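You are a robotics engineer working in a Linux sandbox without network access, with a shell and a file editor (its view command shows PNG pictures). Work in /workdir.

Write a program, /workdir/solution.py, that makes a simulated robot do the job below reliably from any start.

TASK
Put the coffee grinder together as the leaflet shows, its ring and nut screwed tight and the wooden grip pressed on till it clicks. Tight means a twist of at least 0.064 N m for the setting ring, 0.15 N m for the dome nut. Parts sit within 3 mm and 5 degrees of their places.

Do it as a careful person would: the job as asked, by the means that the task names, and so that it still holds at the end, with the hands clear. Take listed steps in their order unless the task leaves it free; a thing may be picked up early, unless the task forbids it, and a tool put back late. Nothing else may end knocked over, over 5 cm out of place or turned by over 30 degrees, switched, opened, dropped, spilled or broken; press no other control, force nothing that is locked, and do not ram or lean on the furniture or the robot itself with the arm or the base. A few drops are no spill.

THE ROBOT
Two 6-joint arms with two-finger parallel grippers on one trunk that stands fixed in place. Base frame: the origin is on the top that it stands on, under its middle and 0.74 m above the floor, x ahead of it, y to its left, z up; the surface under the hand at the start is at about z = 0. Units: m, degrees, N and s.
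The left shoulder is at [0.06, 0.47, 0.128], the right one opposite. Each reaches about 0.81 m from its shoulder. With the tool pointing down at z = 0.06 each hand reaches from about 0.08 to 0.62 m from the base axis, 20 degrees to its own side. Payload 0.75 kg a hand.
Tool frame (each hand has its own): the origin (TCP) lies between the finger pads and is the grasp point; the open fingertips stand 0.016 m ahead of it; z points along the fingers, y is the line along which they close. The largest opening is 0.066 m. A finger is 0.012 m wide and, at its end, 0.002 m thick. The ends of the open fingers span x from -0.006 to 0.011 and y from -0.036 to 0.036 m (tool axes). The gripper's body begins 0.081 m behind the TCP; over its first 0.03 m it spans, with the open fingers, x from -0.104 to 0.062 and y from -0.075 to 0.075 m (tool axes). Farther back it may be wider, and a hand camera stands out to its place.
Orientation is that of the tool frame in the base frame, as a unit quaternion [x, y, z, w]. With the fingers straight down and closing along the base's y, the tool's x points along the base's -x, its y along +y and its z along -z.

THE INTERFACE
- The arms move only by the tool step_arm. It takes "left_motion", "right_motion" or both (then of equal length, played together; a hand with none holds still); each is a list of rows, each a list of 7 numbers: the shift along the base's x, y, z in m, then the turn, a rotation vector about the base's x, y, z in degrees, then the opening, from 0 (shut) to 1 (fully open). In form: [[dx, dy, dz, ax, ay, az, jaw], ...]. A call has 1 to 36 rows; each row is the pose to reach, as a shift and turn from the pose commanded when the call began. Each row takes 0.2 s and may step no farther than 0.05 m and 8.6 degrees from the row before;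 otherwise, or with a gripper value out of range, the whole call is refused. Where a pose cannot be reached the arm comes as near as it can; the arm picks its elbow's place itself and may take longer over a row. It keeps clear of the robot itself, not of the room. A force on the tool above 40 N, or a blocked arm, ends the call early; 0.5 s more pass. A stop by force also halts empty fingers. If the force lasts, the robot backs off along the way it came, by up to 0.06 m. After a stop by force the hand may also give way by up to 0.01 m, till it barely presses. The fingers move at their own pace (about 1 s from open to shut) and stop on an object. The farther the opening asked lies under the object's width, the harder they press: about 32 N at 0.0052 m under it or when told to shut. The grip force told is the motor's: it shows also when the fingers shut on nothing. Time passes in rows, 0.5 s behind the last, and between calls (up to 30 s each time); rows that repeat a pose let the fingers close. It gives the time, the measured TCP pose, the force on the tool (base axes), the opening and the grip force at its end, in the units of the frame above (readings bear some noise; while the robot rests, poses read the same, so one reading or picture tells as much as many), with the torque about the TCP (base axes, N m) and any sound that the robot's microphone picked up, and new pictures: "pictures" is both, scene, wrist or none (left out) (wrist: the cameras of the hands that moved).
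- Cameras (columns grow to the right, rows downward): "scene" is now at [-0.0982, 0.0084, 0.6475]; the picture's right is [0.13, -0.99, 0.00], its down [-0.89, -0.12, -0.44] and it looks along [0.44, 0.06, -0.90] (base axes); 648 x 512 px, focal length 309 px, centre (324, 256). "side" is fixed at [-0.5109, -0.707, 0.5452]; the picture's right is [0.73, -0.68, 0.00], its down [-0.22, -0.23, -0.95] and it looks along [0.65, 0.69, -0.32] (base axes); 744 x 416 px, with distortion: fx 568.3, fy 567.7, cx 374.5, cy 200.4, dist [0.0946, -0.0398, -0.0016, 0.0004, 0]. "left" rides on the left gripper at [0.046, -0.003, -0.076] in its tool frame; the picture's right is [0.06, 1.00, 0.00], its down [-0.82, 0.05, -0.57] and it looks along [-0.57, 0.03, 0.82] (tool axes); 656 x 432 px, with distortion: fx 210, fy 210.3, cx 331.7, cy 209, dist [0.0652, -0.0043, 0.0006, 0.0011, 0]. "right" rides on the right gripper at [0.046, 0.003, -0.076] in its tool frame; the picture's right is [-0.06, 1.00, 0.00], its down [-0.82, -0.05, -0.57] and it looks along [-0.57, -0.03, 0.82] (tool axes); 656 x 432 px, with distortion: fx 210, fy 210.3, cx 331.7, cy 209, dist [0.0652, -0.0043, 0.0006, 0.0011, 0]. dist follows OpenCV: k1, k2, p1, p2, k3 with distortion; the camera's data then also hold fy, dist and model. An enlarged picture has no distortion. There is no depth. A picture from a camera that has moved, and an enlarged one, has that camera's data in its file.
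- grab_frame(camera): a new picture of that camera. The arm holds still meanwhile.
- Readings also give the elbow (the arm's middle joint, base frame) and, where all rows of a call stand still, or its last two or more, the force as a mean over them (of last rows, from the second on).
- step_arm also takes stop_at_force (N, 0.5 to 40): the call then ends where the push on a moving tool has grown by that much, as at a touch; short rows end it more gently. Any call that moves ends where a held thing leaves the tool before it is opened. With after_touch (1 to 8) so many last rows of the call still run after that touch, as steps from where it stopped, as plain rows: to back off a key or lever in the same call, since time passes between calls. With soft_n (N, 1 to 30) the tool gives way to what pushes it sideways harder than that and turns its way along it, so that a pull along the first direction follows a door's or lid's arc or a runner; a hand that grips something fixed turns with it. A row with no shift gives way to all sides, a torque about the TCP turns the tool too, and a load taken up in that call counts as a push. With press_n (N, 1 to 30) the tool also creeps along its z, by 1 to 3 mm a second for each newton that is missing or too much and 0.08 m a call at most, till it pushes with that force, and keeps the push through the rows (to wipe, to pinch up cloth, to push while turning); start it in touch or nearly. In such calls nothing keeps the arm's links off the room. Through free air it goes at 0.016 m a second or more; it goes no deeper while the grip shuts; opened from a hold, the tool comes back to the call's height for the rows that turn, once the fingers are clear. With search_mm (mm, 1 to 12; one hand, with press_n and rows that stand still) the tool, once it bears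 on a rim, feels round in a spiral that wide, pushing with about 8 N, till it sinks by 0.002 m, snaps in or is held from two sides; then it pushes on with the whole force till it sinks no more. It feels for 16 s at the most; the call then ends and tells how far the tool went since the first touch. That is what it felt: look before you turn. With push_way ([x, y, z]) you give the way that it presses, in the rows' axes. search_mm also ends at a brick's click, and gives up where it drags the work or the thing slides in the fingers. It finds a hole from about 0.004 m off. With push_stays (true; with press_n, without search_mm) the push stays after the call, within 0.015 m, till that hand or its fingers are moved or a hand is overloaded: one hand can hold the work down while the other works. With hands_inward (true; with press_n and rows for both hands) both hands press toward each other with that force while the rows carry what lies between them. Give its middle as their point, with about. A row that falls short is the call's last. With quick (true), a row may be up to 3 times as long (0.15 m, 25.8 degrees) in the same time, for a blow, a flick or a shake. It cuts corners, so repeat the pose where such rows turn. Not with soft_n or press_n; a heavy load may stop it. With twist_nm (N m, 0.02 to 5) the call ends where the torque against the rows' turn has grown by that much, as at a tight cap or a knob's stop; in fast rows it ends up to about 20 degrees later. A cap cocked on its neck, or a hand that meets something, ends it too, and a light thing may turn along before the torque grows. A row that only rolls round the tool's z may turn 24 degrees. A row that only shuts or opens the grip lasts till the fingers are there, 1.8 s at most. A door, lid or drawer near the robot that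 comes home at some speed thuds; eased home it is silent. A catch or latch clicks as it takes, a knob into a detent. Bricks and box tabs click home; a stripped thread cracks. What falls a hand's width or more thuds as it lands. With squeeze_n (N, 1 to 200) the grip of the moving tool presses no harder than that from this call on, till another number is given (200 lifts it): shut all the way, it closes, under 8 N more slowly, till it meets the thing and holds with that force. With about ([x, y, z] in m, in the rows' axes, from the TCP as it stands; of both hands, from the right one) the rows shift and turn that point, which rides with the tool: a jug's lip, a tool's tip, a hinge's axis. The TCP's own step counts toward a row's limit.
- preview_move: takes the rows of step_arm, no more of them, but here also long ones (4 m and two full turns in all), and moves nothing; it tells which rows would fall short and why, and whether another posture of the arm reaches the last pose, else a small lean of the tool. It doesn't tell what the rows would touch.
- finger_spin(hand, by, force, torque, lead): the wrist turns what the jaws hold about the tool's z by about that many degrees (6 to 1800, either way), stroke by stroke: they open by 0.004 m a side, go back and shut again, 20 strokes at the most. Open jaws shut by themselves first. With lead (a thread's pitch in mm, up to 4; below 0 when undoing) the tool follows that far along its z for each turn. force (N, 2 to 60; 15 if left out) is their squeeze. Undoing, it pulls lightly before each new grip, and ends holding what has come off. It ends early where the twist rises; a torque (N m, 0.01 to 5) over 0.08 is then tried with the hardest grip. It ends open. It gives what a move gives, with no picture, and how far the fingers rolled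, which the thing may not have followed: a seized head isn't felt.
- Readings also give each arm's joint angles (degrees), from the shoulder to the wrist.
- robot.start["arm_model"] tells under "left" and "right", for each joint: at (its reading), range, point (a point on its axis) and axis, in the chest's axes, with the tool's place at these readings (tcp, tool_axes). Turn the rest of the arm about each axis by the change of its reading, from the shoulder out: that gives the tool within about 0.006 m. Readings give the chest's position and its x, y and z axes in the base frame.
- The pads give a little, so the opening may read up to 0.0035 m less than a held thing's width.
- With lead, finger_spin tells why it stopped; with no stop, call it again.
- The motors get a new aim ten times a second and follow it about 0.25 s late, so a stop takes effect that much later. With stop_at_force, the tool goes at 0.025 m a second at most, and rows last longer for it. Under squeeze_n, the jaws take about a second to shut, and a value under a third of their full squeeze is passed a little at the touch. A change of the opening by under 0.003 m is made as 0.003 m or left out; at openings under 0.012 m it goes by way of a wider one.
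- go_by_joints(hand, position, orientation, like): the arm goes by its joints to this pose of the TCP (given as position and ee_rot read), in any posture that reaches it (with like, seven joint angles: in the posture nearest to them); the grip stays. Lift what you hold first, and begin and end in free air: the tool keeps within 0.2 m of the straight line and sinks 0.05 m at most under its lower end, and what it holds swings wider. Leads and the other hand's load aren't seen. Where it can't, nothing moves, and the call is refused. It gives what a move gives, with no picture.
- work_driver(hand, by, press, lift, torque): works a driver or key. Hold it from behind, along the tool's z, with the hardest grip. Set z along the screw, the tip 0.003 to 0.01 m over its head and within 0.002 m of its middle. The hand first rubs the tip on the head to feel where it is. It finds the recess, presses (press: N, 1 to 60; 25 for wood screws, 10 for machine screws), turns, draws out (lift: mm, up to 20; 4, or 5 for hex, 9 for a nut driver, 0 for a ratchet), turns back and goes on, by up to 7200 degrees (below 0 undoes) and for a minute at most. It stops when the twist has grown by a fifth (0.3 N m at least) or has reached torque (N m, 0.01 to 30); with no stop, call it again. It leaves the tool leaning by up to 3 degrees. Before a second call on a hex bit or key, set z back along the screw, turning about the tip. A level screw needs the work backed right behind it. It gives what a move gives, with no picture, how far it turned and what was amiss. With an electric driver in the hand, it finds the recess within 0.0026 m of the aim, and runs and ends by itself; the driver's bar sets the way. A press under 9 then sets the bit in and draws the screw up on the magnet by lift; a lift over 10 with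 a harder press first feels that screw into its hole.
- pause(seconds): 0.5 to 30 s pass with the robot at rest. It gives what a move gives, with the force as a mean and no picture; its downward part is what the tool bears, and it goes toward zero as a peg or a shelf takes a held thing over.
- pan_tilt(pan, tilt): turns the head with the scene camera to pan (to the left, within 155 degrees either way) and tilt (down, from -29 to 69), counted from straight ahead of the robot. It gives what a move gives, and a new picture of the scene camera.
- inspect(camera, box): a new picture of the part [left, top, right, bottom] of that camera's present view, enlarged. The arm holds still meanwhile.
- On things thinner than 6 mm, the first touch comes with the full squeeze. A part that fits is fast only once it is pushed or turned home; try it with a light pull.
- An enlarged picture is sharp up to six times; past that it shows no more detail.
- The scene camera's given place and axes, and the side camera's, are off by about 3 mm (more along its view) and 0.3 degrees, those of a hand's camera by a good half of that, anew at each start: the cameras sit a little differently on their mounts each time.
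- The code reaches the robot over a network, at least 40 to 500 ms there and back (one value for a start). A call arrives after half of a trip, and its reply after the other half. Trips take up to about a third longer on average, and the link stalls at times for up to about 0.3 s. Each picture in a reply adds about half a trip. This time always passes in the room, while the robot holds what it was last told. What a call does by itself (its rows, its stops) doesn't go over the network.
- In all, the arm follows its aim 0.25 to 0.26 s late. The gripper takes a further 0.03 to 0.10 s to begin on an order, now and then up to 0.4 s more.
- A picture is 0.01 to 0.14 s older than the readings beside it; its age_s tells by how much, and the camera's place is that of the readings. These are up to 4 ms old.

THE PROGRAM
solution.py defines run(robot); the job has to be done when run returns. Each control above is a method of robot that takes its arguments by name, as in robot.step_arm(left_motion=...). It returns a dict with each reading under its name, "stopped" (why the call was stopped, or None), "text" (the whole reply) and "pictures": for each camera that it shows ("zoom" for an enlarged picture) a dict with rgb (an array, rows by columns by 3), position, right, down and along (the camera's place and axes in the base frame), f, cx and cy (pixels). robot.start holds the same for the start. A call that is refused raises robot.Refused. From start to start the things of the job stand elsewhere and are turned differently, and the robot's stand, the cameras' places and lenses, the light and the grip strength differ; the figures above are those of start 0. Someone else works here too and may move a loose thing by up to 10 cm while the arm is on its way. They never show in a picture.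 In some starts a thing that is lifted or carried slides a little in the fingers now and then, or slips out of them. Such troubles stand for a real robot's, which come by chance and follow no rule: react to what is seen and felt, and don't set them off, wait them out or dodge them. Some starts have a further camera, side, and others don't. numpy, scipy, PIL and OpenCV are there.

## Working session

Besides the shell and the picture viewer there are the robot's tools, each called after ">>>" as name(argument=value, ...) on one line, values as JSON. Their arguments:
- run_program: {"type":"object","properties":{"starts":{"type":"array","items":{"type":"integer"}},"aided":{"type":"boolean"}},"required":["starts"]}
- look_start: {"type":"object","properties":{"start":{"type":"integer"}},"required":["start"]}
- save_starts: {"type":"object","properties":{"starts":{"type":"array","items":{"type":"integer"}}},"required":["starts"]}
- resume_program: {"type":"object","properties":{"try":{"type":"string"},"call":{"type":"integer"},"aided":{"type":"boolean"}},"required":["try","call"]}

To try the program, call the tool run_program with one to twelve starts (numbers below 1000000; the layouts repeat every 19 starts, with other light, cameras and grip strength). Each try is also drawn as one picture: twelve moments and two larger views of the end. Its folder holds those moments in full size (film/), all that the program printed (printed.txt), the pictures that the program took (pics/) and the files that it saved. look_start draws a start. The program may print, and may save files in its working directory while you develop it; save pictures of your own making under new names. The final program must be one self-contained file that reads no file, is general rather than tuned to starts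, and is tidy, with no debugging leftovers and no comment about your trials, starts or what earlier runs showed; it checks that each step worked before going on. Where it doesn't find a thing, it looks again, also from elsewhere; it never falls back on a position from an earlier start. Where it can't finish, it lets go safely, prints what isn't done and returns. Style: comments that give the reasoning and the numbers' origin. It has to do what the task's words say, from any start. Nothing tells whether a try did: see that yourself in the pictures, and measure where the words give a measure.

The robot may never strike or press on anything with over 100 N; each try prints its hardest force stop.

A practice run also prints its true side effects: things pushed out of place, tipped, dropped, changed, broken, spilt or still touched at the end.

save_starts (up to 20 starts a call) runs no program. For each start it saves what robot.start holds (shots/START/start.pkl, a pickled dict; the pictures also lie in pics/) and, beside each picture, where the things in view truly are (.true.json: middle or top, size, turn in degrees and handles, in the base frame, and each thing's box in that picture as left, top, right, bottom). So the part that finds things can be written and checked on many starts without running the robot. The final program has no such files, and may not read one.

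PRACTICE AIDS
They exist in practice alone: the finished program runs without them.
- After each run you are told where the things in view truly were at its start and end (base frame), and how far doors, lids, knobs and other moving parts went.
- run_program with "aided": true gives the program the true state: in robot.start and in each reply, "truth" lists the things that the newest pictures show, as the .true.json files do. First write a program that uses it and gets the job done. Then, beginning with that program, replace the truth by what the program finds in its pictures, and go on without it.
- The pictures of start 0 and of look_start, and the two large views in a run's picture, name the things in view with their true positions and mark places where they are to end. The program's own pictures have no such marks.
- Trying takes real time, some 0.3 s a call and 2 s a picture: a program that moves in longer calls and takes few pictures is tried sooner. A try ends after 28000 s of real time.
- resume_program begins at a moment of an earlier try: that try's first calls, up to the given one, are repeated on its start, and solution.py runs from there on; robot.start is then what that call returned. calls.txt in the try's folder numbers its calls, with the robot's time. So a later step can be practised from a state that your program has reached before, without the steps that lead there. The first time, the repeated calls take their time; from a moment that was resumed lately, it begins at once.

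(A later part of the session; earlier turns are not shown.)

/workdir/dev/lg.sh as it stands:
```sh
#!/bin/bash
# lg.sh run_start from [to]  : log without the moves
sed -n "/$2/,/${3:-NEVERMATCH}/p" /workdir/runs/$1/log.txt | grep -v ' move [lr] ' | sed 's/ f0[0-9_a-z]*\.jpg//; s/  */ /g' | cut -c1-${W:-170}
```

```bash
cd /workdir/dev; W=130 ./lg.sh 024_start14 '===== drawer' '===== setting ring tight'
```

```text
[20|44] ===== drawer in
[20|44] -- plan_work_place
[20|44] plan [177. 96. 0.] yaw 118 -> [215. 90. 0.] yaw 118 {setting ring} left hand
[20|44] -- move_aside setting ring
[20|44] -- close_on left hand setting ring
[20|44] grasp lean 0 facing -52
[23|52] fit left setting ring 0.78 chi 1 sd 1.1 d [-0.7 0.3 0.6] [ 0.1 -0. 0.1]
[25|54] fit left setting ring 0.70 chi 1 sd 0.3 d [-0.1 0.2 0.2] [0.1 0. 0. ]
[28|60] setting ring: believed [328.1 109. -0.1] yaw -67.0 lean 0.1 | true(28) [328. 109. 0.] yaw -67.0 tilt 0 top 0.013
[30|62] fit left setting ring 0.82 chi 1 sd 1.2 d [ 0.2 0.1 -0.6] [ 1.3 -0.5 0.5]
[30|62] -- set_down left hand
[32|65] fit left setting ring 0.81 chi 0 sd 0.9 d [ 0.1 -0.1 -0.1] [0.3 0. 0.3]
[33|67] -- lower left hand
[38|76] lowered to 0.3
[41|79] fit left setting ring 0.71 chi 1 sd 0.7 d [-0.4 0.5 0.2] [ 0. -0. -0.1]
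[41|79] -- plan_work_place
[41|79] plan [177. 96. 0.] yaw 118 -> [215. 90. 0.] yaw 118 set() left hand
[41|79] -- drag_body left hand
[41|79] -- close_on left hand grinder body
[41|79] grasp lean 0 facing -62
[43|84] fit left grinder body 0.96 chi 1 sd 0.4 d [0.2 0. 0.4] [-0.1 0. 0. ]
[45|86] fit left grinder body 0.94 chi 1 sd 0.3 d [0. 0.1 0.3] [-0. 0. 0.]
[48|91] grinder body: believed [176.7 95.7 0. ] yaw 118.4 lean 0.0 | true(48) [177. 96. 0.] yaw 118.0 tilt 0 top 0.098
[50|93] fit left grinder body 0.91 chi 2 sd 4.0 d [1.3 0.3 0.2] [-0.6 0.2 0.6]
[55|100] fit left grinder body 0.96 chi 0 sd 4.0 d [0.7 0.9 0.6] [ 0. 0.1 -0.2]
[55|100] grinder body: believed [212.6 87. -0. ] yaw 119.1 lean 0.0 | true(55) [212. 87. 0.] yaw 119.0 tilt 0 top 0.098
[55|100] -- plan_work_place
[55|100] plan [213. 87. -0.] yaw 119 -> [213. 87. -0.] yaw 119 set() None
[55|100] -- close_on left hand grounds drawer
[55|100] grasp lean -15 facing 82
[58|109] fit left grounds drawer 0.78 chi 4 sd 0.9 d [-0.8 1.1 -0.1] [ 0.1 -0. -0.2]
[60|112] fit left grounds drawer 0.70 chi 2 sd 0.3 d [ 0.3 -0. -0.1] [ 0. -0.1 0. ]
[63|117] grounds drawer: believed [361.2 220.4 0.2] yaw 172.0 lean 0.1 | true(63) [361. 220. 0.] yaw 172.0 tilt 0 top 0.041
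[65|119] fit left grounds drawer 0.76 chi 0 sd 1.7 d [ 0. -0.6 -0.2] [ 0.7 -0.1 -0.1]
[67|123] fit left grounds drawer 0.77 chi 0 sd 1.3 d [-0.2 -0. -0. ] [-0.1 -0.5 -0.1]
[68|123] fit left grinder body 0.91 chi 2 sd 0.4 d [ 0.4 -0.4 -0.1] [-0. 0.1 0. ]
[70|126] fit left grounds drawer 0.77 chi 0 sd 1.3 d [-0.1 -0. -0.1] [ 0.2 -0.2 -0.1]
[78|138] fit scene grinder body 0.88 chi 0 sd 1.5 d [ 0.2 -0.1 0.3] [ 0. -0. 0.]
[79|138] fit left grounds drawer 0.75 chi 0 sd 1.3 d [-0.1 -0. -0.1] [ 0.1 -0.1 -0.1]
[84|146] fit scene grinder body 0.88 chi 0 sd 1.4 d [-0. -0. 0.1] [ 0. -0. 0.]
[85|146] fit left grounds drawer 0.74 chi 0 sd 1.3 d [-0. -0.3 -0.2] [ 0.5 -0.1 -0. ]
[94|159] fit scene grinder body 0.87 chi 0 sd 1.4 d [ 0. -0. 0.] [ 0. -0. 0.]
[95|159] fit left grounds drawer 0.73 chi 0 sd 1.3 d [ 0. -0.5 -0.3] [1.1 0. 0.1]
[100|167] fit scene grinder body 0.87 chi 0 sd 1.4 d [-0. 0. 0.] [ 0. -0. -0.]
[101|167] fit left grounds drawer 0.71 chi 0 sd 1.3 d [-0. -0.4 -0.3] [ 0.9 -0. -0.1]
[107|176] fit scene grinder body 0.87 chi 0 sd 1.4 d [ 0. -0. 0.] [ 0. -0. -0.]
[108|176] fit left grounds drawer 0.73 chi 0 sd 1.3 d [-0. -0.2 -0.1] [0.6 0. 0. ]
[116|189] fit scene grinder body 0.87 chi 0 sd 1.4 d [0. 0. 0.] [ 0. -0. 0.]
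[116|189] -- free_hands
[116|189] -- set_down left hand
[119|197] fit left grounds drawer 0.70 chi 8 sd 1.3 d [-0.2 3.3 1.4] [-7. -0.4 -0.3]
[120|199] -- lower left hand
[124|206] lowered to -0.4
[127|210] fit left grounds drawer 0.76 chi 1 sd 0.8 d [-0.1 0.3 -0.3] [ 0.1 -0. -0.2]
[129|216] -- plan_work_place
[129|216] plan [212. 87. -0.] yaw 119 -> [212. 87. -0.] yaw 119 set() None
[129|216] -- close_on left hand grounds drawer
[129|216] grasp lean -15 facing -33
[131|222] fit left grounds drawer 0.73 chi 0 sd 0.3 d [ 0. -0. -0.2] [ 0. -0.1 -0. ]
[133|224] fit left grounds drawer 0.73 chi 3 sd 0.3 d [-0.3 -0.2 -0.2] [ 0. -0. -0.]
[136|230] grounds drawer: believed [101.1 239.4 0.1] yaw 57.2 lean 0.2 | true(136) [101. 240. 0.] yaw 57.0 tilt 0 top 0.04
[138|232] fit left grounds drawer 0.76 chi 0 sd 1.7 d [-0.2 -0.2 -0.1] [ 0.5 -0.4 -0.2]
[140|238] fit left grounds drawer 0.78 chi 0 sd 1.3 d [-0.1 0. 0. ] [ 0. -0.2 -0. ]
[141|238] fit left grinder body 0.85 chi 0 sd 0.4 d [ 0.1 -0.1 -0. ] [-0. 0. -0.]
[143|241] fit left grounds drawer 0.77 chi 0 sd 1.3 d [ 0. -0. -0.] [0.1 0. 0. ]
[149|250] fit scene grinder body 0.86 chi 0 sd 1.4 d [ 0. -0. 0.] [0. 0. 0.]
[150|250] fit left grounds drawer 0.75 chi 0 sd 1.3 d [-0. -0.4 -0.3] [ 0.9 -0.1 -0. ]
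[157|260] fit scene grinder body 0.87 chi 0 sd 1.4 d [-0. 0. 0.] [0. 0. 0.]
[158|260] fit left grounds drawer 0.75 chi 0 sd 1.3 d [-0. -0.4 -0.2] [ 0.8 -0.1 0. ]
[172|285] -- shut_drawer left hand
[183|303] fit left grinder body 0.84 chi 0 sd 2.0 d [ 0.2 -0.4 -0.1] [-0. 0. -0.]
[184|303] fit left grounds drawer 0.62 chi 3 sd 0.8 d [0.4 1.2 0.5] [-0.4 -0.1 -0.1]
[184|303] grounds drawer: believed [228.8 96.5 11.9] yaw 119.2 lean 0.4 | true(184) [228. 96. 12.] yaw 119.0 tilt 0 top 0.052
[184|303] checkpoint 03 real 419
[184|303] ===== ring burr in
[184|303] -- put_on ring burr
[184|303] -- close_on left hand ring burr
[184|303] grasp lean 0 facing -58
[186|309] fit left ring burr 0.80 chi 2 sd 0.7 d [0.8 0.4 0. ] [ 0. -0.1 0.2]
[188|311] fit left ring burr 0.79 chi 1 sd 0.3 d [-0.2 -0. -0.3] [-0. -0. 0.1]
[191|316] ring burr: believed [236.2 239.9 0.2] yaw 136.8 lean 0.0 | true(191) [236. 240. 0.] yaw 137.0 tilt 0 top 0.024
[193|318] fit left ring burr 0.76 chi 0 sd 1.4 d [ 0.1 -0.1 -0.2] [0. 0. 0.4]
[195|322] fit left ring burr 0.82 chi 3 sd 1.1 d [-0. -1.6 1.8] [ 1.1 -0.1 0.1]
[196|322] fit left grinder body 0.82 chi 2 sd 0.4 d [ 0.4 -0.2 -0.1] [-0. -0. -0.]
[199|328] -- lower left hand
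[204|337] lowered to -0.5
[205|337] fit left ring burr 0.82 chi 0 sd 1.1 d [ 0. 0.1 -0.8] [ 0.3 -0.1 0.1]
[205|337] ring burr: believed [212.8 85.7 75.1] yaw 119.2 lean 0.2 | true(205) [213. 86. 75.] yaw 120.0 tilt 0 top 0.099
[208|341] fit left ring burr 0.79 chi 1 sd 0.7 d [0.4 0.6 0.1] [ 0. -0.2 0.2]
[208|341] ring burr: believed [212.5 86.4 75.1] yaw 118.9 lean 0.0 | true(208) [213. 87. 75.] yaw 120.0 tilt 0 top 0.099
[208|341] checkpoint 04 real 474
[208|341] ===== shaft in
[208|341] -- put_on burr shaft
[208|341] -- close_on right hand burr shaft
[208|341] grasp lean 30 facing 63
[213|354] fit right burr shaft 0.62 chi 4 sd 19.6 d [-3.8 9.5 11.7] [-2.7 0.3 -3.8]
[215|356] fit right burr shaft 0.56 chi 1 sd 0.7 d [ 0.5 0.7 -0.3] [-0.3 -0.7 0.4]
[218|362] burr shaft: believed [ 347.8 -155.4 8. ] yaw -86.5 lean 0.2 | true(218) [ 348. -156. 8.] yaw -87.0 tilt 0 top 0.142
[220|364] fit right burr shaft 0.57 chi 1 sd 4.3 d [-0.7 0.2 -0. ] [-0.2 -1.2 0. ]
[222|369] fit right burr shaft 0.60 chi 0 sd 3.1 d [0.2 0.4 0.3] [-0.5 -1. 0.6]
[223|369] fit right grinder body 0.90 chi 1 sd 2.2 d [ 2.3 -0.6 -0.2] [-0. -0.1 0.1]
[224|369] fit right ring burr 0.76 chi 0 sd 0.4 d [ 0.2 0.1 -0.1] [-0. -0. -0.]
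[228|377] -- lower right hand
[236|390] lowered to 2.3
[237|390] fit right burr shaft 0.58 chi 1 sd 3.1 d [ 0.3 -1.7 -1.8] [ 1.2 -0.7 0.5]
[237|390] burr shaft: believed [212.1 87.4 55.4] yaw -61.7 lean 0.7 | true(237) [212. 88. 54.] yaw -60.0 tilt 0 top 0.188
[240|394] fit right burr shaft 0.53 chi 0 sd 0.7 d [-0. 0.1 -0.1] [ 0.3 -0.1 -0. ]
[240|394] burr shaft: believed [212. 86.7 53.9] yaw -61.8 lean 0.3 | true(240) [212. 87. 54.] yaw -60.0 tilt 0 top 0.188
[240|394] checkpoint 05 real 546
[240|394] ===== spring on
[240|394] -- put_on spring
[240|394] -- close_on left hand spring
[240|394] grasp lean 0 facing -70
[245|411] fit left spring 0.75 chi 0 sd 0.7 d [0.3 0.2 0.2] [-0. 0. -0.]
[247|413] fit left spring 0.75 chi 0 sd 0.3 d [ 0. -0.1 0.1] [ 0. -0. -0.]
[251|420] spring: believed [292.6 -16.9 -0.1] yaw 64.9 lean 0.1 | true(251) [293. -17. 0.] yaw 65.0 tilt 0 top 0.024
[253|422] fit left spring 0.76 chi 0 sd 1.3 d [-0. 0.4 -0.4] [-1.6 -0.1 -0.2]
[255|426] fit left spring 0.72 chi 0 sd 1.0 d [ 0. 0.3 -0.6] [-0.4 0.4 -0.3]
[256|426] fit left grinder body 0.93 chi 2 sd 0.4 d [ 0.4 0.1 -0.1] [-0. -0. -0.]
[257|426] fit left burr shaft 0.46 chi 1 sd 0.5 d [ 0.2 0.1 -0.2] [ 0.2 0.1 -0.2]
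[262|435] -- lower left hand
[282|470] lowered to -0.0
[283|470] fit left spring 0.80 chi 1 sd 1.0 d [ 0.1 0.9 -0.4] [-0.8 0.4 -0.5]
[283|470] spring: believed [212.6 84.8 98.7] yaw 59.7 lean 1.7 | true(283) [212. 86. 98.] yaw 59.0 tilt 2 top 0.122
[286|475] fit left spring 0.79 chi 0 sd 1.0 d [-0.1 0.2 -0.3] [-0.4 0.1 -0.1]
[286|475] spring: believed [211.8 86.8 98.2] yaw 59.8 lean 0.4 | true(286) [212. 87. 98.] yaw 59.0 tilt 0 top 0.122
[286|475] checkpoint 06 real 671
[286|475] ===== hopper on
[286|475] -- put_on copper hopper
[286|475] -- close_on left hand copper hopper
[286|475] grasp lean 0 facing -11
[289|482] fit left copper hopper 0.67 chi 7 sd 0.9 d [ 0.8 1.1 -0.7] [-0. -0.1 0.2]
[291|484] fit left copper hopper 0.66 chi 2 sd 0.3 d [ 0.1 0.4 -0.3] [-0. -0. 0.]
[294|490] copper hopper: believed [233.2 549.5 0.5] yaw -11.3 lean 0.0 | true(294) [233. 549. 0.] yaw -11.0 tilt 0 top 0.06
[296|492] fit left copper hopper 0.66 chi 0 sd 2.0 d [ 0.1 0.2 -0.2] [-0.3 0. -0. ]
[299|499] fit left copper hopper 0.66 chi 0 sd 1.5 d [-0.1 0.2 0.2] [-0.5 -0.1 -0.1]
[300|499] fit left grinder body 0.96 chi 1 sd 0.3 d [0.1 0.1 0. ] [ 0. -0. -0.]
[301|499] fit left burr shaft 0.00 chi 0 sd 0.3 d [0. 0. 0.] [0. 0. 0.]
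[306|509] -- lower left hand
[318|530] lowered to -0.0
[319|530] fit left copper hopper 0.57 chi 2 sd 1.5 d [-0.1 1.5 -0.9] [-1.5 -0.5 0.5]
[319|530] copper hopper: believed [212.1 85.5 90.2] yaw -61.4 lean 1.7 | true(319) [212. 87. 89.] yaw -61.0 tilt 0 top 0.149
[322|535] fit left copper hopper 0.71 chi 4 sd 0.5 d [-0.4 0.7 -1. ] [-0.2 0.2 -0.2]
[322|535] copper hopper: believed [211.8 86.6 89.8] yaw -61.1 lean 0.1 | true(322) [212. 87. 89.] yaw -61.0 tilt 0 top 0.149
[322|535] checkpoint 07 real 768
[322|535] ===== setting ring on
[322|535] -- put_on setting ring
[322|535] -- close_on left hand setting ring
[322|535] grasp lean 0 facing -180
[325|543] fit left setting ring 0.02 chi 0 sd 0.4 d [0. 0. 0.] [ 0. -0. 0.]
[325|543] TROUBLE the setting ring is not where it was
[325|543] -- free_hands
[332|559] found setting ring {'name': 'setting ring', 'centre': [0.37, 0.05, 0.007], 'size': [0.032, 0.03, 0.013], 'yaw': -56.0, '
[332|559] -- put_on setting ring
[332|559] -- close_on left hand setting ring
[332|559] grasp lean 0 facing -56
[335|566] fit left setting ring 0.70 chi 0 sd 0.6 d [-0.3 -0.1 -0. ] [ 0. -0. -0.]
[337|568] fit left setting ring 0.69 chi 1 sd 0.3 d [0. 0.3 0.1] [ 0. -0. -0.]
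[340|574] setting ring: believed [369.6 49.6 0. ] yaw -56.0 lean 0.0 | true(340) [370. 49. 0.] yaw -56.0 tilt 0 top 0.013
[342|576] fit left setting ring 0.81 chi 1 sd 1.2 d [-0.1 0.9 0.2] [ 1.4 -0.4 0.6]
[344|580] fit left setting ring 0.76 chi 0 sd 0.9 d [-0. 0. 0.2] [-0.4 -0.1 -0.1]
[345|580] fit left grinder body 0.92 chi 0 sd 0.3 d [-0.1 -0. -0.1] [-0. 0. 0.]
[346|580] fit left burr shaft 0.54 chi 0 sd 0.5 d [-0.1 0. 0. ] [-0. 1. -1.1]
[348|584] -- lower left hand
[361|607] lowered to 0.1
[362|607] fit left setting ring 0.81 chi 0 sd 0.9 d [-0. 0.1 -0.6] [ 1.3 -0.3 0.1]
[362|607] setting ring: believed [211.8 86.3 144. ] yaw -61.2 lean 0.6 | true(362) [212. 86. 144.] yaw -60.0 tilt 0 top 0.157
[365|612] fit left setting ring 0.85 chi 1 sd 0.7 d [-0.3 0.4 -0.1] [ 0.2 0.3 -0.3]
[365|612] setting ring: believed [212. 86.5 143.7] yaw -60.8 lean 0.1 | true(365) [212. 86. 144.] yaw -60.0 tilt 0 top 0.157
[365|612] checkpoint 08 real 893
[365|612] ===== setting ring tight
```

```bash
cd /workdir/dev; sed -n '/^\[70|/,/^\[116|/p' ../runs/024_start14/log.txt | cut -c1-150 | head -50; echo; sed -n '/^\[143|/,/^\[172|/p' ../runs/024_start14/log.txt | cut -c1-150 | grep move
```

```text
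[70|126]   fit left grounds drawer 0.77 chi 0 sd 1.3 d [-0.1 -0.  -0.1] [ 0.2 -0.2 -0.1] f0070_1_l_drawer.jpg
[71|128]   move l n=2 at [309.7 141.4  41.8] miss [-0.1  0.2  0.7] [-0.   0.2  0.3] F [-3.1, 3.8, -1.7] w 53.3
[72|130]   move l n=1 at [310.  140.6  41.8] miss [ 0.1 -0.5  0.7] [-0.2 -0.2  0.1] F [0.4, 0.9, -0.1] w 53.3
[73|131]   move l n=1 at [309.6 140.4  41.6] miss [-0.2 -0.8  0.5] [-0.   0.1  0.1] F [1.3, 0.2, -0.8] w 53.3
[74|133]   move l n=1 at [310.  140.8  41.6] miss [ 0.1 -0.4  0.5] [-0.1 -0.2 -0.1] F [-0.4, 0.0, -1.2] w 53.3
[75|134]   move l n=1 at [306.4 138.4  41.7] miss [1.7 0.1 0.6] [-0.  -0.1  0.4] F [3.2, 0.0, -0.5] w 53.3
[76|136]   move l n=2 at [305.7 138.6  42.1] miss [6.1 3.2 1. ] [ 0.1 -0.7  1.1] F [4.5, 3.0, -0.3] w 53.3
[77|138]   move l n=2 at [310.1 141.4  43.4] miss [-1.5 -0.8 -0.7] [ 0.  -0.   0.2] F [-0.4, -0.7, -1.0] w 53.3
[78|138]   fit scene grinder body 0.88 chi 0 sd 1.5 d [ 0.2 -0.1  0.3] [ 0. -0.  0.] f0078_2_s_body.jpg
[79|138]   fit left grounds drawer 0.75 chi 0 sd 1.3 d [-0.1 -0.  -0.1] [ 0.1 -0.1 -0.1] f0079_3_l_drawer.jpg
[80|140]   move l n=1 at [310.6 141.3  41.7] miss [0.6 0.2 0.6] [-0.   0.  -0.2] F [1.0, 0.8, -0.4] w 53.3
[81|142]   move l n=2 at [306.6 138.3  41.9] miss [1.7 0.1 0.8] [-0.2 -0.2  0.1] F [1.8, 0.0, 1.1] w 53.3
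[82|144]   move l n=2 at [305.9 138.8  41.2] miss [6.1 3.5 0.2] [ 0.1 -0.5  0.9] F [3.2, 3.3, -1.4] w 53.3
[83|146]   move l n=2 at [311.1 141.8  42.9] miss [-0.7 -0.2 -1.2] [0.1 0.2 0.1] F [2.3, -2.0, -0.9] w 53.3
[84|146]   fit scene grinder body 0.88 chi 0 sd 1.4 d [-0.  -0.   0.1] [ 0. -0.  0.] f0084_4_s_body.jpg
[85|146]   fit left grounds drawer 0.74 chi 0 sd 1.3 d [-0.  -0.3 -0.2] [ 0.5 -0.1 -0. ] f0085_5_l_drawer.jpg
[86|148]   move l n=1 at [309.8 141.7  41.2] miss [ 0.2 -0.5  0.2] [-0.2  0.   0.1] F [1.0, -0.9, 0.3] w 53.3
[87|150]   move l n=1 at [309.8 141.7  41.3] miss [ 0.2 -0.5  0.3] [-0.2  0.   0.1] F [1.1, -0.5, -0.7] w 53.3
[88|151]   move l n=1 at [309.9 141.8  41.4] miss [ 0.3 -0.4  0.4] [-0.2  0.   0.1] F [1.6, -0.6, -0.1] w 53.3
[89|153]   move l n=1 at [309.9 141.8  41.4] miss [ 0.3 -0.4  0.4] [-0.1 -0.1  0.1] F [1.3, -0.5, -0.3] w 53.3
[90|154]   move l n=1 at [309.3 142.   41.4] miss [-0.3 -0.2  0.4] [-0.1  0.   0.1] F [1.9, -2.5, 0.2] w 53.3
[91|156]   move l n=1 at [305.3 140.5  41.3] miss [1.  1.2 0.3] [ 0.   0.1 -0.1] F [4.8, -1.3, 1.7] w 53.3
[92|157]   move l n=2 at [305.3 140.4  40.9] miss [ 6.  4. -0.] [ 0.1 -0.7 -0.1] F [8.1, -0.7, 2.7] w 53.3
[93|159]   move l n=2 at [310.3 142.3  44. ] miss [-1.6  0.2 -0. ] [ 0.   0.1 -0.1] F [-0.6, 0.5, -1.0] w 53.3
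[94|159]   fit scene grinder body 0.87 chi 0 sd 1.4 d [ 0. -0.  0.] [ 0. -0.  0.] f0094_6_s_body.jpg
[95|159]   fit left grounds drawer 0.73 chi 0 sd 1.3 d [ 0.  -0.5 -0.3] [1.1 0.  0.1] f0095_7_l_drawer.jpg
[96|162]   move l n=1 at [310.6 140.6  41.7] miss [ 0.2 -0.   0.7] [-0.1 -0.  -0. ] F [0.0, -0.6, -0.9] w 53.3
[97|163]   move l n=2 at [306.7 137.9  41.4] miss [1.5 0.2 0.4] [-0.1 -0.  -0. ] F [3.6, -2.6, 1.6] w 53.3
[98|165]   move l n=2 at [306.4 138.4  40.8] miss [ 6.3  3.6 -0.1] [ 0.2 -0.5  0.7] F [3.6, 2.2, -0.1] w 53.3
[99|167]   move l n=2 at [310.1 143.2  42. ] miss [-1.8  1.  -1.9] [0.3 0.2 0. ] F [0.4, -0.2, -0.5] w 53.3
[100|167]   fit scene grinder body 0.87 chi 0 sd 1.4 d [-0.  0.  0.] [ 0. -0. -0.] f0100_8_s_body.jpg
[101|167]   fit left grounds drawer 0.71 chi 0 sd 1.3 d [-0.  -0.4 -0.3] [ 0.9 -0.  -0.1] f0101_9_l_drawer.jpg
[102|170]   move l n=1 at [311.1 140.3  41.5] miss [ 0.5 -0.3  0.6] [-0.3 -0.1  0.1] F [1.2, -1.0, -0.7] w 53.3
[103|171]   move l n=1 at [310.5 140.8  41.3] miss [0.  0.1 0.4] [ 0.1 -0.   0.1] F [-2.0, 2.3, -1.4] w 53.3
[104|173]   move l n=2 at [306.6 138.4  41.3] miss [1.2 0.7 0.4] [-0.1 -0.2  0.2] F [0.1, 1.4, -1.9] w 53.3
[105|175]   move l n=2 at [306.1 138.6  40.8] miss [ 5.9  3.8 -0.1] [-0.  -0.3  0.7] F [4.8, 1.9, 3.1] w 53.3
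[106|176]   move l n=2 at [311.3 142.2  42.1] miss [-0.6 -0.  -1.8] [0.1 0.3 0.2] F [-1.7, 1.4, -1.3] w 53.3
[107|176]   fit scene grinder body 0.87 chi 0 sd 1.4 d [ 0. -0.  0.] [ 0. -0. -0.] f0107_0_s_body.jpg
[108|176]   fit left grounds drawer 0.73 chi 0 sd 1.3 d [-0.  -0.2 -0.1] [0.6 0.  0. ] f0108_1_l_drawer.jpg
[109|179]   move l n=1 at [311.1 140.1  41.2] miss [ 0.9 -1.   0.2] [-0.3 -0.   0.3] F [2.4, -2.2, 0.3] w 53.3
[110|180]   move l n=1 at [310.9 140.4  41.1] miss [ 0.7 -0.8  0.1] [-0.2  0.   0.2] F [-0.9, 1.1, -0.4] w 53.3
[111|182]   move l n=1 at [310.6 140.7  41. ] miss [ 0.4 -0.5  0. ] [-0.2  0.   0.1] F [1.1, -1.9, 0.9] w 53.3
[112|184]   move l n=1 at [310.1 141.1  41.2] miss [-0.1 -0.1  0.3] [ 0.1  0.1 -0. ] F [-0.7, -0.5, -1.1] w 53.3
[113|186]   move l n=1 at [306.4 138.6  41.1] miss [1.4 0.3 0.1] [ 0.  -0.   0.1] F [1.2, -0.4, 0.6] w 53.3
[114|187]   move l n=2 at [305.7 138.8  41.4] miss [5.8 3.4 0.6] [ 0.2 -0.6  0.8] F [6.2, 0.7, 0.5] w 53.3
[115|189]   move l n=2 at [311.6 142.4  43. ] miss [-0.2  0.1 -0.9] [0.3 0.3 0.1] F [0.8, 1.3, -1.0] w 53.3
[116|189]   fit scene grinder body 0.87 chi 0 sd 1.4 d [0. 0. 0.] [ 0. -0.  0.] f0116_2_s_body.jpg

[144|243]   move l n=2 at [310.  140.1  42.2] miss [ 0.5 -0.7  0.5] [-0.1 -0.  -0.1] F [-0.3, 0.6, -0.8] w 53.3
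[145|244]   move l n=1 at [309.7 140.4  42.2] miss [ 0.2 -0.4  0.5] [ 0.  -0.   0.1] F [-2.5, 2.9, -1.6] w 53.3
[146|246]   move l n=2 at [306.1 137.4  42.2] miss [ 1.8 -0.5  0.5] [-0.1 -0.1  0.3] F [-1.7, 3.2, -1.7] w 53.3
[147|248]   move l n=2 at [305.7 137.6  41.5] miss [ 6.5  2.6 -0.2] [ 0.  -0.6  0.9] F [4.4, 1.0, 0.3] w 53.3
[148|250]   move l n=2 at [310.7 140.   43.3] miss [-0.5 -1.7 -1.4] [ 0.  -0.1  0.1] F [2.4, -1.9, 0.4] w 53.3
[151|252]   move l n=1 at [310.3 140.4  41.8] miss [ 0.7 -0.4  0.2] [-0.1 -0.3  0.1] F [0.1, 0.0, -0.6] w 53.3
[152|254]   move l n=1 at [310.2 140.2  41.9] miss [ 0.6 -0.5  0.3] [-0.1 -0.3  0.1] F [0.1, 0.3, -1.4] w 53.3
[153|255]   move l n=1 at [309.3 140.3  42. ] miss [-0.2 -0.5  0.4] [-0.1 -0.  -0.4] F [1.5, -1.7, -0.8] w 53.3
[154|257]   move l n=1 at [305.9 137.9  41.2] miss [ 1.5  0.1 -0.4] [-0.2 -0.2  0.3] F [0.5, 0.8, 0.9] w 53.3
[155|259]   move l n=2 at [305.7 137.9  41.2] miss [ 6.4  3.  -0.3] [ 0.1 -0.5  0.6] F [4.4, 3.3, 1.4] w 53.3
[156|260]   move l n=2 at [310.6 141.2  42.8] miss [-0.6 -0.6 -1.8] [ 0.2  0.2 -0. ] F [-0.1, 1.0, -0.1] w 53.3
[159|263]   move l n=1 at [310.6 141.1  41.6] miss [ 1.6 -0.8 -0. ] [-0.  -0.1  0.2] F [2.4, -1.1, 1.7] w 53.3
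[160|265]   move l n=1 at [309.9 141.2  41.6] miss [ 0.9 -0.6 -0. ] [-0.2 -0.1  0.2] F [-0.8, 1.4, -0.3] w 53.3
[161|266]   move l n=1 at [309.5 140.7  41.6] miss [ 0.5 -1.1 -0. ] [-0.2 -0.2 -0.1] F [1.2, -1.6, 1.3] w 53.3
[162|268]   move l n=1 at [309.5 141.   41.4] miss [ 0.5 -0.8 -0.2] [-0.2 -0.1  0.1] F [-0.3, -0.2, 0.8] w 53.3
[163|270]   move l n=1 at [309.2 141.4  41.5] miss [ 0.2 -0.5 -0.1] [ 0.1 -0.   0.2] F [1.9, -1.5, 2.5] w 53.3
[164|271]   move l n=1 at [308.7 141.3  41.6] miss [-0.2 -0.5 -0. ] [-0.1  0.1  0.2] F [0.2, -0.3, -1.7] w 53.3
[165|273]   move l n=1 at [308.6 141.4  41.6] miss [-0.3 -0.5 -0. ] [0.  0.1 0.2] F [-1.5, 1.4, -1.5] w 53.3
[166|274]   move l n=1 at [304.7 139.1  41.5] miss [ 1.   0.2 -0.1] [-0.  -0.1  0.2] F [-0.7, 0.1, -0.8] w 53.3
[167|276]   move l n=2 at [298.8 136.2  41.3] miss [ 0.3  0.2 -0.3] [-0.1 -0.2  0.3] F [0.9, -1.1, -0.8] w 53.3
[168|278]   move l n=2 at [291.8 131.9  41.3] miss [ 1.2  0.4 -0.3] [-0.1  0.   0.3] F [3.6, -2.0, 1.6] w 53.3
[169|280]   move l n=3 at [281.9 126.   41.3] miss [ 1.6  0.3 -0.3] [-0.2 -0.3  0.1] F [0.8, 0.4, -0.6] w 53.3
[170|282]   move l n=3 at [272.7 120.8  41.5] miss [ 2.1  0.5 -0.1] [-0.2 -0.2  0.5] F [2.6, 0.0, 1.1] w 53.3
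[172|285]   move l n=4 at [295.6 134.9  74.2] miss [-2.   0.2 -2. ] [ 0.3  0.2 -0.2] F [-0.4, -0.7, -1.0] w 66.0
```

```bash
cd /workdir/dev; W=110 ./lg.sh 024_start14 '===== setting ring tight' '===== dome nut tight' | grep -v '>> step_arm' 
```

```text
[365|612] ===== setting ring tight
[365|612] -- screw_down left hand setting ring
[368|618] fit left setting ring 0.74 chi 1 sd 0.4 d [-0.3 0.1 0.1] [0.2 0. 0.1]
[375|630] -- wind left hand
[377|640] turn 280 -> 139.6 lag 0.31 T 0.05 F [-0.2, -0.8, 0.6] at [211.2 87.3 144.7] w 31.0 16.0
[377|640] not tight 140
[381|650] fit left setting ring 0.69 chi 2 sd 0.5 d [-0.2 -0.5 0.1] [-0.5 -0.2 -0.1]
[384|654] -- wind left hand
[386|664] turn 280 -> 139.7 lag 0.33 T 0.01 F [-1.0, 0.6, -1.2] at [212. 87.3 145.2] w 31.2 16.1
[386|664] not tight 140
[390|675] fit left setting ring 0.71 chi 1 sd 0.5 d [-0.2 -0.3 0.4] [-0.1 -0.3 -0. ]
[393|679] -- wind left hand
[395|689] turn 280 -> 140.0 lag 0.07 T -0.01 F [1.6, -2.8, 2.1] at [213.1 86.9 144.7] w 30.0 16.5
[395|689] not tight 140
[399|700] fit left setting ring 0.74 chi 1 sd 0.5 d [ 0.2 -0.5 0.6] [-0.3 0.2 0.1]
[402|705] -- wind left hand
[404|714] turn 280 -> 100.9 lag -0.00 T -0.09 F [-0.3, 1.0, 0.2] at [212.5 87.3 144.9] w 30.0 16.9
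[405|715] turn 3 -> 102.7 lag 1.22 T 0.12 F [0.6, -0.9, -1.3] at [212.5 87.2 145. ] w 30.0 16.7
[406|716] turn 3 -> 105.4 lag 1.57 T 0.24 F [0.5, -2.0, 0.7] at [212.7 87.2 145. ] w 30.0 16.5
[407|717] turn 3 -> 108.7 lag 1.28 T 0.23 F [1.3, -0.4, -0.3] at [213.4 87.4 144.9] w 30.2 17.3
[407|717] tight 109
[411|721] fit left setting ring 0.87 chi 9 sd 0.5 d [-0.7 -1.6 1.8] [0.2 0.3 0.3]
[412|724] setting ring: believed [212.1 86.8 139.1] yaw 119.2 lean 0.0 | true(412) [212. 87. 139.] yaw -61.0 t
[412|724] checkpoint 09 real 1059
[412|724] ===== washer on
[412|724] -- put_on star washer
[412|724] -- close_on left hand star washer
[412|724] grasp lean 15 facing -64
[415|731] fit left star washer 0.57 chi 11 sd 0.6 d [-2.1 0.2 -0.1] [-0. 0. -0.]
[417|733] fit left star washer 0.55 chi 1 sd 0.3 d [-0.2 0.2 -0.1] [-0. -0. 0.]
[425|746] star washer: believed [ 284.4 -106. 18.2] yaw -87.0 lean 0.0 | true(425) [ 284. -106. 18.] yaw -87.0
[427|748] fit left star washer 0.67 chi 0 sd 1.2 d [-0. 0.4 -0.9] [-0.5 0. -0.3]
[429|752] fit left star washer 0.70 chi 0 sd 0.9 d [-0. 0. -0.2] [ 0.1 0.1 -0.2]
[430|752] fit left grinder body 0.85 chi 2 sd 0.3 d [ 0.2 -0. 0. ] [ 0. -0.1 -0.1]
[431|752] fit left burr shaft 0.56 chi 2 sd 0.4 d [ 0.2 -0.2 -0.1] [-0.1 -0.2 0. ]
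[433|756] -- lower left hand
[438|765] lowered to 22.8
[439|765] fit left star washer 0.64 chi 0 sd 0.9 d [ 0. 0. -0.1] [ 0. -0.1 0.2]
[441|767] fit left star washer 0.66 chi 0 sd 0.9 d [-0. -0. 0.] [-0. 0.1 -0. ]
[442|767] fit left grinder body 0.80 chi 2 sd 0.6 d [0.4 0.2 0.3] [ 0.1 0. -0.1]
[443|767] fit left burr shaft 0.43 chi 0 sd 0.4 d [-0.1 -0. -0.1] [-0. -0.2 0.1]
[444|770] -- lower left hand
[454|787] lowered to 0.8
[455|787] fit left star washer 0.64 chi 0 sd 0.9 d [ 0. 0.2 -0.3] [ 0.2 -0.2 0.2]
[455|787] star washer: believed [212.5 85.5 153.2] yaw -106.0 lean 0.7 | true(455) [213. 85. 152.] yaw -106.0 
[458|792] fit left star washer 0.66 chi 2 sd 0.7 d [-0.5 0.9 -0.1] [-0.1 -0. -0. ]
[458|792] setting ring: believed [212.8 86.4 139.1] yaw 119.3 lean 0.0 | true(458) [212. 86. 139.] yaw -60.0 t
[458|792] checkpoint 10 real 1175
[458|792] ===== spacer on
[458|792] -- put_on spacer
[458|792] -- close_on left hand spacer
[458|792] grasp lean 15 facing -45
[460|797] fit left spacer 0.87 chi 0 sd 0.6 d [0.2 0.2 0.2] [ 0. -0. -0.]
[462|800] fit left spacer 0.81 chi 0 sd 0.3 d [-0.1 -0.2 0.1] [ 0. -0. 0.]
[467|808] spacer: believed [464.1 21.8 -0.1] yaw -60.1 lean 0.1 | true(467) [464. 21. 0.] yaw -68.0 tilt 1 top
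[469|810] fit left spacer 0.76 chi 1 sd 1.2 d [-0.1 0.7 1.6] [ 0.6 0.2 -0.3]
[471|814] fit left spacer 0.82 chi 0 sd 0.9 d [0. 0. 0.2] [-0.2 0.1 -0. ]
[472|814] fit left grinder body 0.85 chi 1 sd 0.3 d [ 0.2 -0.2 -0. ] [ 0. -0. -0.]
[473|814] fit left burr shaft 0.53 chi 0 sd 0.4 d [0. 0.1 0. ] [ 0.2 0.1 -0.1]
[478|823] -- lower left hand
[487|838] lowered to -0.9
[488|838] fit left spacer 0.68 chi 0 sd 0.9 d [-0. 0. -0.1] [ 0.5 -0. 0. ]
[488|838] spacer: believed [213.5 84.1 155.3] yaw -90.6 lean 0.3 | true(488) [213. 85. 156.] yaw -98.0 tilt 0 
[491|843] fit left spacer 0.79 chi 2 sd 0.7 d [-0.2 0.9 0.3] [ 0.2 0.1 -0. ]
[491|843] setting ring: believed [212.8 86.4 139.1] yaw 119.3 lean 0.1 | true(491) [212. 86. 139.] yaw -60.0 t
[491|843] checkpoint 11 real 1259
[491|843] ===== crank on
[493|845] fit left burr shaft 0.76 chi 2 sd 0.3 d [-0.1 0.2 0.1] [ 0.1 0.5 -0.5]
[493|845] -- put_on crank
[493|845] -- close_on right hand crank
[493|845] grasp lean 15 facing 89
[498|860] fit right crank 0.71 chi 1 sd 0.9 d [ 0. 0.1 -0.8] [ 0. -0.3 0.3]
[500|862] fit right crank 0.72 chi 1 sd 0.3 d [-0.1 0.1 -0.2] [ 0.1 -0. 0. ]
[503|867] crank: believed [ 213.2 -208.2 0.1] yaw -91.4 lean 0.1 | true(503) [ 213.7 -208.1 0. ] yaw -91.0 til
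[505|869] fit right crank 0.78 chi 0 sd 2.5 d [-0.1 -0.1 -0.2] [ 0.2 0. -0. ]
[507|874] fit right crank 0.77 chi 0 sd 1.6 d [-0.1 0.1 -0.1] [-0. -0.1 -0. ]
[508|874] fit right grinder body 0.89 chi 4 sd 0.6 d [0.1 0.8 0.4] [-0.1 -0.1 0. ]
[509|874] fit right burr shaft 0.12 chi 0 sd 0.4 d [-0.1 0. 0. ] [-0. -0.1 0.1]
[514|884] -- lower right hand
[519|892] lowered to -4.9
[520|892] fit right crank 0.40 chi 1 sd 1.6 d [-0.2 1.4 -0.4] [-1.9 -0. 0.2]
[521|892] fit right crank 0.69 chi 2 sd 4.8 d [ 0.3 5.8 -4. ] [-9.9 0.6 0.3]
[521|892] crank: believed [212. 85.1 171.3] yaw -59.0 lean 9.9 | true(521) [213.4 83.9 154. ] yaw -59.0 tilt 1
[523|897] -- see_crank right hand
[524|897] fit right crank 0.44 chi 2 sd 0.8 d [ 0.7 -0.6 -0.1] [-2. -0.9 -0.5]
[525|897] fit right crank 0.64 chi 9 sd 0.8 d [ 0.5 1. -1.3] [-6.2 -0.7 -0.5]
[525|897] crank: believed [212.5 86. 170.6] yaw -59.2 lean 12.2 | true(525) [213.4 83.9 150. ] yaw -59.0 tilt 
[525|897] setting ring: believed [212.7 86.4 139.1] yaw 119.2 lean 0.1 | true(525) [212. 86. 139.] yaw -60.0 t
[525|897] checkpoint 12 real 1353
[525|897] ===== dome nut on
[525|897] -- put_on dome nut
[525|897] -- close_on left hand dome nut
[525|897] grasp lean 0 facing -50
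[530|913] fit left dome nut 0.72 chi 1 sd 0.6 d [ 0.6 -0.1 -0.1] [ 0. -0. -0.]
[532|915] fit left dome nut 0.64 chi 0 sd 0.3 d [ 0.1 0. -0.1] [ 0. -0. 0.]
[535|921] dome nut: believed [444.4 145.5 0.1] yaw -35.0 lean 0.0 | true(535) [444. 145. 0.] yaw -28.0 tilt 0 
[537|923] fit left dome nut 0.75 chi 1 sd 1.2 d [ 0.1 0.4 -0.9] [ 1.5 -0.1 0.3]
[539|927] fit left dome nut 0.65 chi 0 sd 1.0 d [-0. 0.1 -0.4] [-0.3 0.1 -0.2]
[540|927] fit left grinder body 0.83 chi 0 sd 0.3 d [-0.1 -0.1 0. ] [-0. 0. -0.]
[541|927] fit left burr shaft 0.61 chi 1 sd 0.3 d [0.1 0.1 0.1] [ 0.1 -0.1 0.2]
[544|934] -- lower left hand
[549|942] lowered to 1.3
[550|942] fit left dome nut 0.69 chi 1 sd 1.0 d [ 0. -0.3 0.1] [2.2 0.1 0.3]
[550|942] dome nut: believed [213.5 84.5 184.6] yaw -45.9 lean 1.0 | true(550) [214. 84. 184.] yaw -38.0 tilt 
[553|946] fit left dome nut 0.70 chi 4 sd 0.7 d [-0.2 1.2 0.2] [1. 0.3 0.3]
[553|946] setting ring: believed [212.7 86.4 139.1] yaw 119.2 lean 0.1 | true(553) [213. 86. 139.] yaw -60.0 t
[553|946] checkpoint 13 real 1429
[553|946] ===== dome nut tight
```

```bash
cd /workdir/dev; W=120 ./lg.sh 024_start14 '===== dome nut tight' | grep -v '>> step_arm' | sed 's/F \[[^]]*\] //' | awk 'NR<=130'
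```

```text
[553|946] ===== dome nut tight
[557|960] -- see_crank right hand
[558|960] fit right crank 0.25 chi 2 sd 1.4 d [-0.8 -1.3 -0.6] [-0.7 0.3 -0.9]
[559|960] fit right crank 0.42 chi 3 sd 1.4 d [0.2 1.2 0.8] [ 3.4 0. -0.4]
[560|960] fit right crank 0.61 chi 3 sd 1.4 d [-0.2 -1.9 -1.7] [ 0.1 0.3 -0.5]
[560|960] crank: believed [212.6 86.3 170.5] yaw -59.0 lean 12.0 | true(560) [212.8 84.5 149. ] yaw -58.0 tilt 13 top 0.
[564|969] -- screw_down left hand dome nut
[567|976] fit left dome nut 0.65 chi 0 sd 0.4 d [-0. 0.1 -0.1] [-0. 0.1 -0.1]
[570|981] -- wind left hand
[572|991] turn 280 -> 139.7 lag 0.19 T 0.09 at [211.7 85.8 187.6] w 23.3 30.0
[572|991] not tight 140
[576|1001] fit left dome nut 0.62 chi 1 sd 0.5 d [ 0.1 -0.5 0.3] [-0.1 -0.1 0. ]
[582|1010] -- wind left hand
[584|1020] turn 280 -> 140.1 lag -0.01 T 0.02 at [211.5 86.2 186.5] w 23.3 30.2
[584|1020] not tight 140
[588|1031] fit left dome nut 0.63 chi 0 sd 0.5 d [ 0.1 -0.2 0.2] [ 0.1 0. -0.1]
[593|1038] -- wind left hand
[595|1049] turn 280 -> 139.7 lag 0.27 T 0.04 at [212.7 85.6 186.8] w 23.3 29.7
[595|1049] not tight 140
[599|1060] fit left dome nut 0.68 chi 0 sd 0.5 d [ 0.1 -0.4 0.4] [ 0.2 -0. 0. ]
[602|1064] -- wind left hand
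[604|1074] turn 280 -> 139.4 lag 0.38 T 0.05 at [212.1 85.9 186.2] w 23.3 30.1
[604|1074] not tight 139
[608|1085] fit left dome nut 0.66 chi 1 sd 0.5 d [ 0.2 -0.2 0.3] [ 0.2 -0. -0. ]
[613|1092] -- wind left hand
[615|1102] turn 280 -> 139.9 lag -0.04 T 0.03 at [212.1 86. 185.1] w 23.3 29.9
[615|1102] not tight 140
[619|1112] fit left dome nut 0.63 chi 1 sd 0.5 d [-0.2 -0.4 0.6] [0.2 0. 0. ]
[623|1118] -- wind left hand
[625|1128] turn 280 -> 139.8 lag 0.16 T -0.01 at [212.8 85.9 185.7] w 23.3 30.0
[625|1128] not tight 140
[629|1138] fit left dome nut 0.68 chi 1 sd 0.5 d [-0.2 -0.5 0.6] [ 0.1 -0. 0. ]
[632|1143] -- wind left hand
[634|1153] turn 280 -> 139.8 lag 0.37 T 0.01 at [212.4 86.6 184. ] w 23.3 30.0
[634|1153] not tight 140
[638|1164] fit left dome nut 0.61 chi 1 sd 0.5 d [ 0.2 -0.1 0.4] [ 0.2 -0. -0.1]
[644|1173] -- wind left hand
[646|1184] turn 280 -> 139.2 lag 0.44 T 0.13 at [211.9 86.3 184.4] w 23.3 30.4
[646|1184] not tight 139
[650|1195] fit left dome nut 0.65 chi 2 sd 0.5 d [ 0.4 -0.7 0.9] [ 0. -0.2 -0.1]
[655|1202] -- wind left hand
[656|1204] turn 280 -> -128.6 lag -0.00 T -0.07 at [212.2 86.4 184.2] w 23.3 30.0
[657|1205] turn 3 -> -126.6 lag 1.00 T 0.08 at [212.2 86.4 184.2] w 23.3 30.0
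[658|1206] turn 3 -> -123.7 lag 1.14 T 0.10 at [212.2 86.4 184.2] w 23.3 30.1
[659|1207] turn 3 -> -120.5 lag 0.97 T 0.10 at [212.2 86.5 184.2] w 23.3 30.0
[660|1208] turn 3 -> -117.6 lag 0.99 T 0.14 at [212.3 86.5 184.3] w 23.3 29.8
[661|1209] turn 3 -> -114.4 lag 0.87 T 0.16 at [212.3 86.6 184.3] w 23.3 29.6
[662|1210] turn 3 -> -111.8 lag 1.26 T 0.15 at [212.3 86.7 184.4] w 23.3 30.3
[663|1212] turn 3 -> -108.4 lag 0.81 T 0.14 at [212.9 87. 184.4] w 23.3 29.9
[664|1213] turn 3 -> -105.4 lag 0.87 T 0.14 at [212.9 87. 184.4] w 23.3 29.8
[665|1214] turn 3 -> -102.5 lag 0.97 T 0.15 at [213. 87.1 184.4] w 23.3 29.8
[666|1215] turn 3 -> -99.7 lag 1.12 T 0.14 at [213. 87. 184.3] w 23.3 29.8
[667|1216] turn 3 -> -96.7 lag 1.17 T 0.18 at [213. 87. 184.3] w 23.3 30.2
[668|1217] turn 3 -> -93.4 lag 0.82 T 0.21 at [213. 87. 184.3] w 23.3 30.0
[669|1218] turn 3 -> -90.3 lag 0.72 T 0.16 at [213. 87.1 184.3] w 23.3 29.7
[670|1220] turn 3 -> -87.6 lag 1.06 T 0.20 at [213. 87.1 184.3] w 23.3 30.1
[671|1221] turn 3 -> -84.5 lag 0.89 T 0.17 at [213. 87.1 184.4] w 23.3 29.8
[672|1222] turn 3 -> -81.6 lag 1.01 T 0.14 at [213.1 87.1 184.4] w 23.3 30.1
[673|1223] turn 3 -> -78.4 lag 0.87 T 0.21 at [213.1 87. 184.3] w 23.3 29.7
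[674|1224] turn 3 -> -75.7 lag 1.12 T 0.22 at [213.1 87. 184.3] w 23.3 29.6
[675|1225] turn 3 -> -72.4 lag 0.82 T 0.25 at [213.4 87.2 184.5] w 23.3 29.8
[676|1226] turn 3 -> -70.0 lag 1.43 T 0.36 at [213.4 87.2 184.5] w 23.3 29.9
[676|1226] tight -70
[680|1230] fit left dome nut 0.50 chi 11 sd 0.5 d [ 1.1 0.4 -0. ] [ 0.2 -0.3 -0.2]
[687|1242] -- wind left hand
[688|1243] turn 280 -> -137.1 lag -0.00 T -0.32 at [212. 86.1 183.5] w 24.7 29.6
[689|1244] turn 3 -> -135.9 lag 1.83 T -0.05 at [211.6 85.8 183.5] w 24.5 30.2
[690|1246] turn 3 -> -132.9 lag 1.76 T -0.03 at [211.5 85.6 183.2] w 24.0 29.9
[691|1247] turn 3 -> -130.1 lag 2.01 T 0.02 at [211.2 85.2 183.2] w 23.8 30.0
[692|1248] turn 3 -> -126.9 lag 1.76 T 0.04 at [210.8 84.9 183.4] w 23.5 29.9
[693|1249] turn 267 -> -120.6 lag -0.00 T -0.19 at [211.1 86. 183.2] w 23.3 30.2
[694|1250] turn 3 -> -119.3 lag 1.69 T 0.18 at [211.1 85.6 183.3] w 23.3 30.6
[695|1252] turn 3 -> -116.4 lag 1.75 T 0.23 at [211.2 85.5 183.3] w 23.3 29.6
[696|1253] turn 3 -> -113.6 lag 1.92 T 0.30 at [211.1 85.5 183.4] w 23.3 29.1
[696|1253] tight -114
[700|1256] fit left dome nut 0.57 chi 3 sd 0.5 d [ 0.3 0.6 -0.1] [ 0.4 -0. -0.1]
[704|1263] -- wind left hand
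[705|1264] turn 280 -> -138.0 lag -0.00 T -0.26 at [211.7 85.6 184.9] w 24.5 30.4
[706|1265] turn 3 -> -136.6 lag 1.64 T -0.03 at [211.5 85.4 184.9] w 24.2 29.9
[707|1266] turn 3 -> -133.6 lag 1.70 T -0.02 at [210.9 85.1 184.8] w 23.8 29.8
[708|1267] turn 3 -> -130.7 lag 1.73 T 0.04 at [210.8 85. 184.9] w 23.5 30.2
[709|1268] turn 3 -> -128.0 lag 2.04 T 0.10 at [210.4 84.7 184.8] w 23.3 29.6
[710|1270] turn 3 -> -124.8 lag 1.87 T 0.11 at [210.4 84.9 185. ] w 23.3 29.8
[711|1271] turn 3 -> -122.0 lag 2.05 T 0.09 at [210.6 85. 184.7] w 23.3 29.4
[712|1272] turn 3 -> -119.0 lag 2.08 T 0.17 at [211. 85.2 184.6] w 23.3 30.1
[713|1273] turn 3 -> -115.9 lag 1.99 T 0.19 at [211. 85.3 184.8] w 23.3 29.9
[714|1274] turn 3 -> -113.6 lag 2.62 T 0.24 at [211.2 85.4 184.7] w 23.3 30.0
[715|1275] turn 3 -> -110.1 lag 2.17 T 0.27 at [210.7 85.2 184.9] w 23.3 29.9
[715|1275] tight -110
[719|1279] fit left dome nut 0.51 chi 3 sd 0.5 d [0.4 0.3 0.2] [ 0.3 -0. -0.1]
[723|1286] -- wind left hand
[724|1287] turn 280 -> -136.6 lag -0.00 T -0.27 at [212.3 85.9 184.6] w 24.5 30.0
[725|1288] turn 3 -> -134.9 lag 1.32 T -0.07 at [211.9 85.6 184.6] w 24.0 30.4
[726|1289] turn 3 -> -132.2 lag 1.62 T 0.03 at [211.3 85.5 184.5] w 23.8 30.5
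[727|1290] turn 3 -> -129.4 lag 1.78 T 0.04 at [211. 85.3 184.5] w 23.5 30.3
[728|1292] turn 3 -> -126.4 lag 1.78 T 0.09 at [210.5 84.9 184.4] w 23.3 29.9
[729|1293] turn 3 -> -123.6 lag 2.01 T 0.17 at [210.5 84.9 184.4] w 23.0 29.8
[730|1294] turn 3 -> -121.0 lag 2.34 T 0.15 at [210.7 85.1 184.3] w 23.3 30.3
[731|1295] turn 3 -> -117.6 lag 2.01 T 0.13 at [210.8 85.3 184.3] w 23.3 29.9
[732|1296] turn 3 -> -114.7 lag 2.11 T 0.27 at [211. 85.4 184.3] w 23.3 29.9
[733|1298] turn 3 -> -111.9 lag 2.29 T 0.29 at [211. 85.5 184.2] w 23.3 29.6
[733|1298] tight -112
[737|1301] fit left dome nut 0.61 chi 1 sd 0.5 d [ 0. -0. 0.5] [0.2 0. 0. ]
[741|1308] -- wind left hand
[742|1309] turn 280 -> -137.0 lag -0.00 T -0.26 at [213.3 87.8 184.3] w 25.0 29.9
[743|1310] turn 3 -> -136.2 lag 2.18 T 0.16 at [213.8 88.1 184.2] w 25.0 30.2
[744|1311] turn 3 -> -133.0 lag 1.94 T 0.12 at [213.8 88.3 184.4] w 24.7 29.8
[745|1312] turn 3 -> -129.8 lag 1.75 T 0.02 at [213.8 88.3 184.4] w 24.5 30.1
[746|1313] turn 3 -> -126.4 lag 1.32 T -0.15 at [213.7 88.3 184.5] w 24.0 30.2
[747|1315] turn 3 -> -123.5 lag 1.47 T -0.07 at [213.3 88. 184.4] w 23.5 30.3
[748|1316] turn 264 -> -118.0 lag -0.00 T -0.19 at [213.6 88.3 184.5] w 23.3 30.6
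[749|1317] turn 3 -> -117.4 lag 2.33 T 0.21 at [214. 88.5 184.5] w 23.3 30.0
[750|1318] turn 3 -> -114.8 lag 2.81 T 0.35 at [214.1 88.5 184.5] w 23.3 30.0
[751|1319] turn 3 -> -111.9 lag 2.92 T 0.45 at [213.9 88.4 184.5] w 23.5 29.9
[751|1319] tight -112
[755|1323] fit left dome nut 0.64 chi 1 sd 0.5 d [0.1 0.1 0.3] [0. 0. 0.1]
[759|1330] -- wind left hand
[760|1331] turn 280 -> -137.8 lag -0.00 T -0.22 at [213.1 87.7 184.1] w 25.0 30.0
[761|1332] turn 3 -> -136.8 lag 1.94 T 0.14 at [213.5 88. 184.1] w 25.0 30.2
[762|1333] turn 3 -> -133.5 lag 1.63 T 0.08 at [213.6 88.1 184.1] w 24.7 30.0
[763|1334] turn 3 -> -130.2 lag 1.33 T 0.02 at [213.6 88.1 184.1] w 24.5 29.9
[764|1335] turn 3 -> -127.0 lag 1.14 T 0.00 at [213.7 88.1 184.2] w 24.2 29.8
[765|1336] turn 3 -> -123.8 lag 0.96 T -0.07 at [213.4 88. 184.2] w 23.5 30.0
[766|1338] turn 264 -> -118.2 lag -0.00 T -0.23 at [213.7 88.3 184.1] w 23.3 29.8
[767|1339] turn 3 -> -116.9 lag 1.70 T 0.22 at [213.9 88.6 184.1] w 23.3 30.3
[768|1340] turn 3 -> -114.4 lag 2.21 T 0.33 at [214.2 88.5 184.1] w 23.3 29.9
[769|1341] turn 3 -> -111.7 lag 2.47 T 0.42 at [214. 88.4 184.1] w 23.5 30.4
[769|1341] tight -112
[773|1345] fit left dome nut 0.64 chi 0 sd 0.5 d [-0.2 0. 0.2] [0. 0.1 0. ]
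[774|1348] TROUBLE the dome nut does not come tight
```

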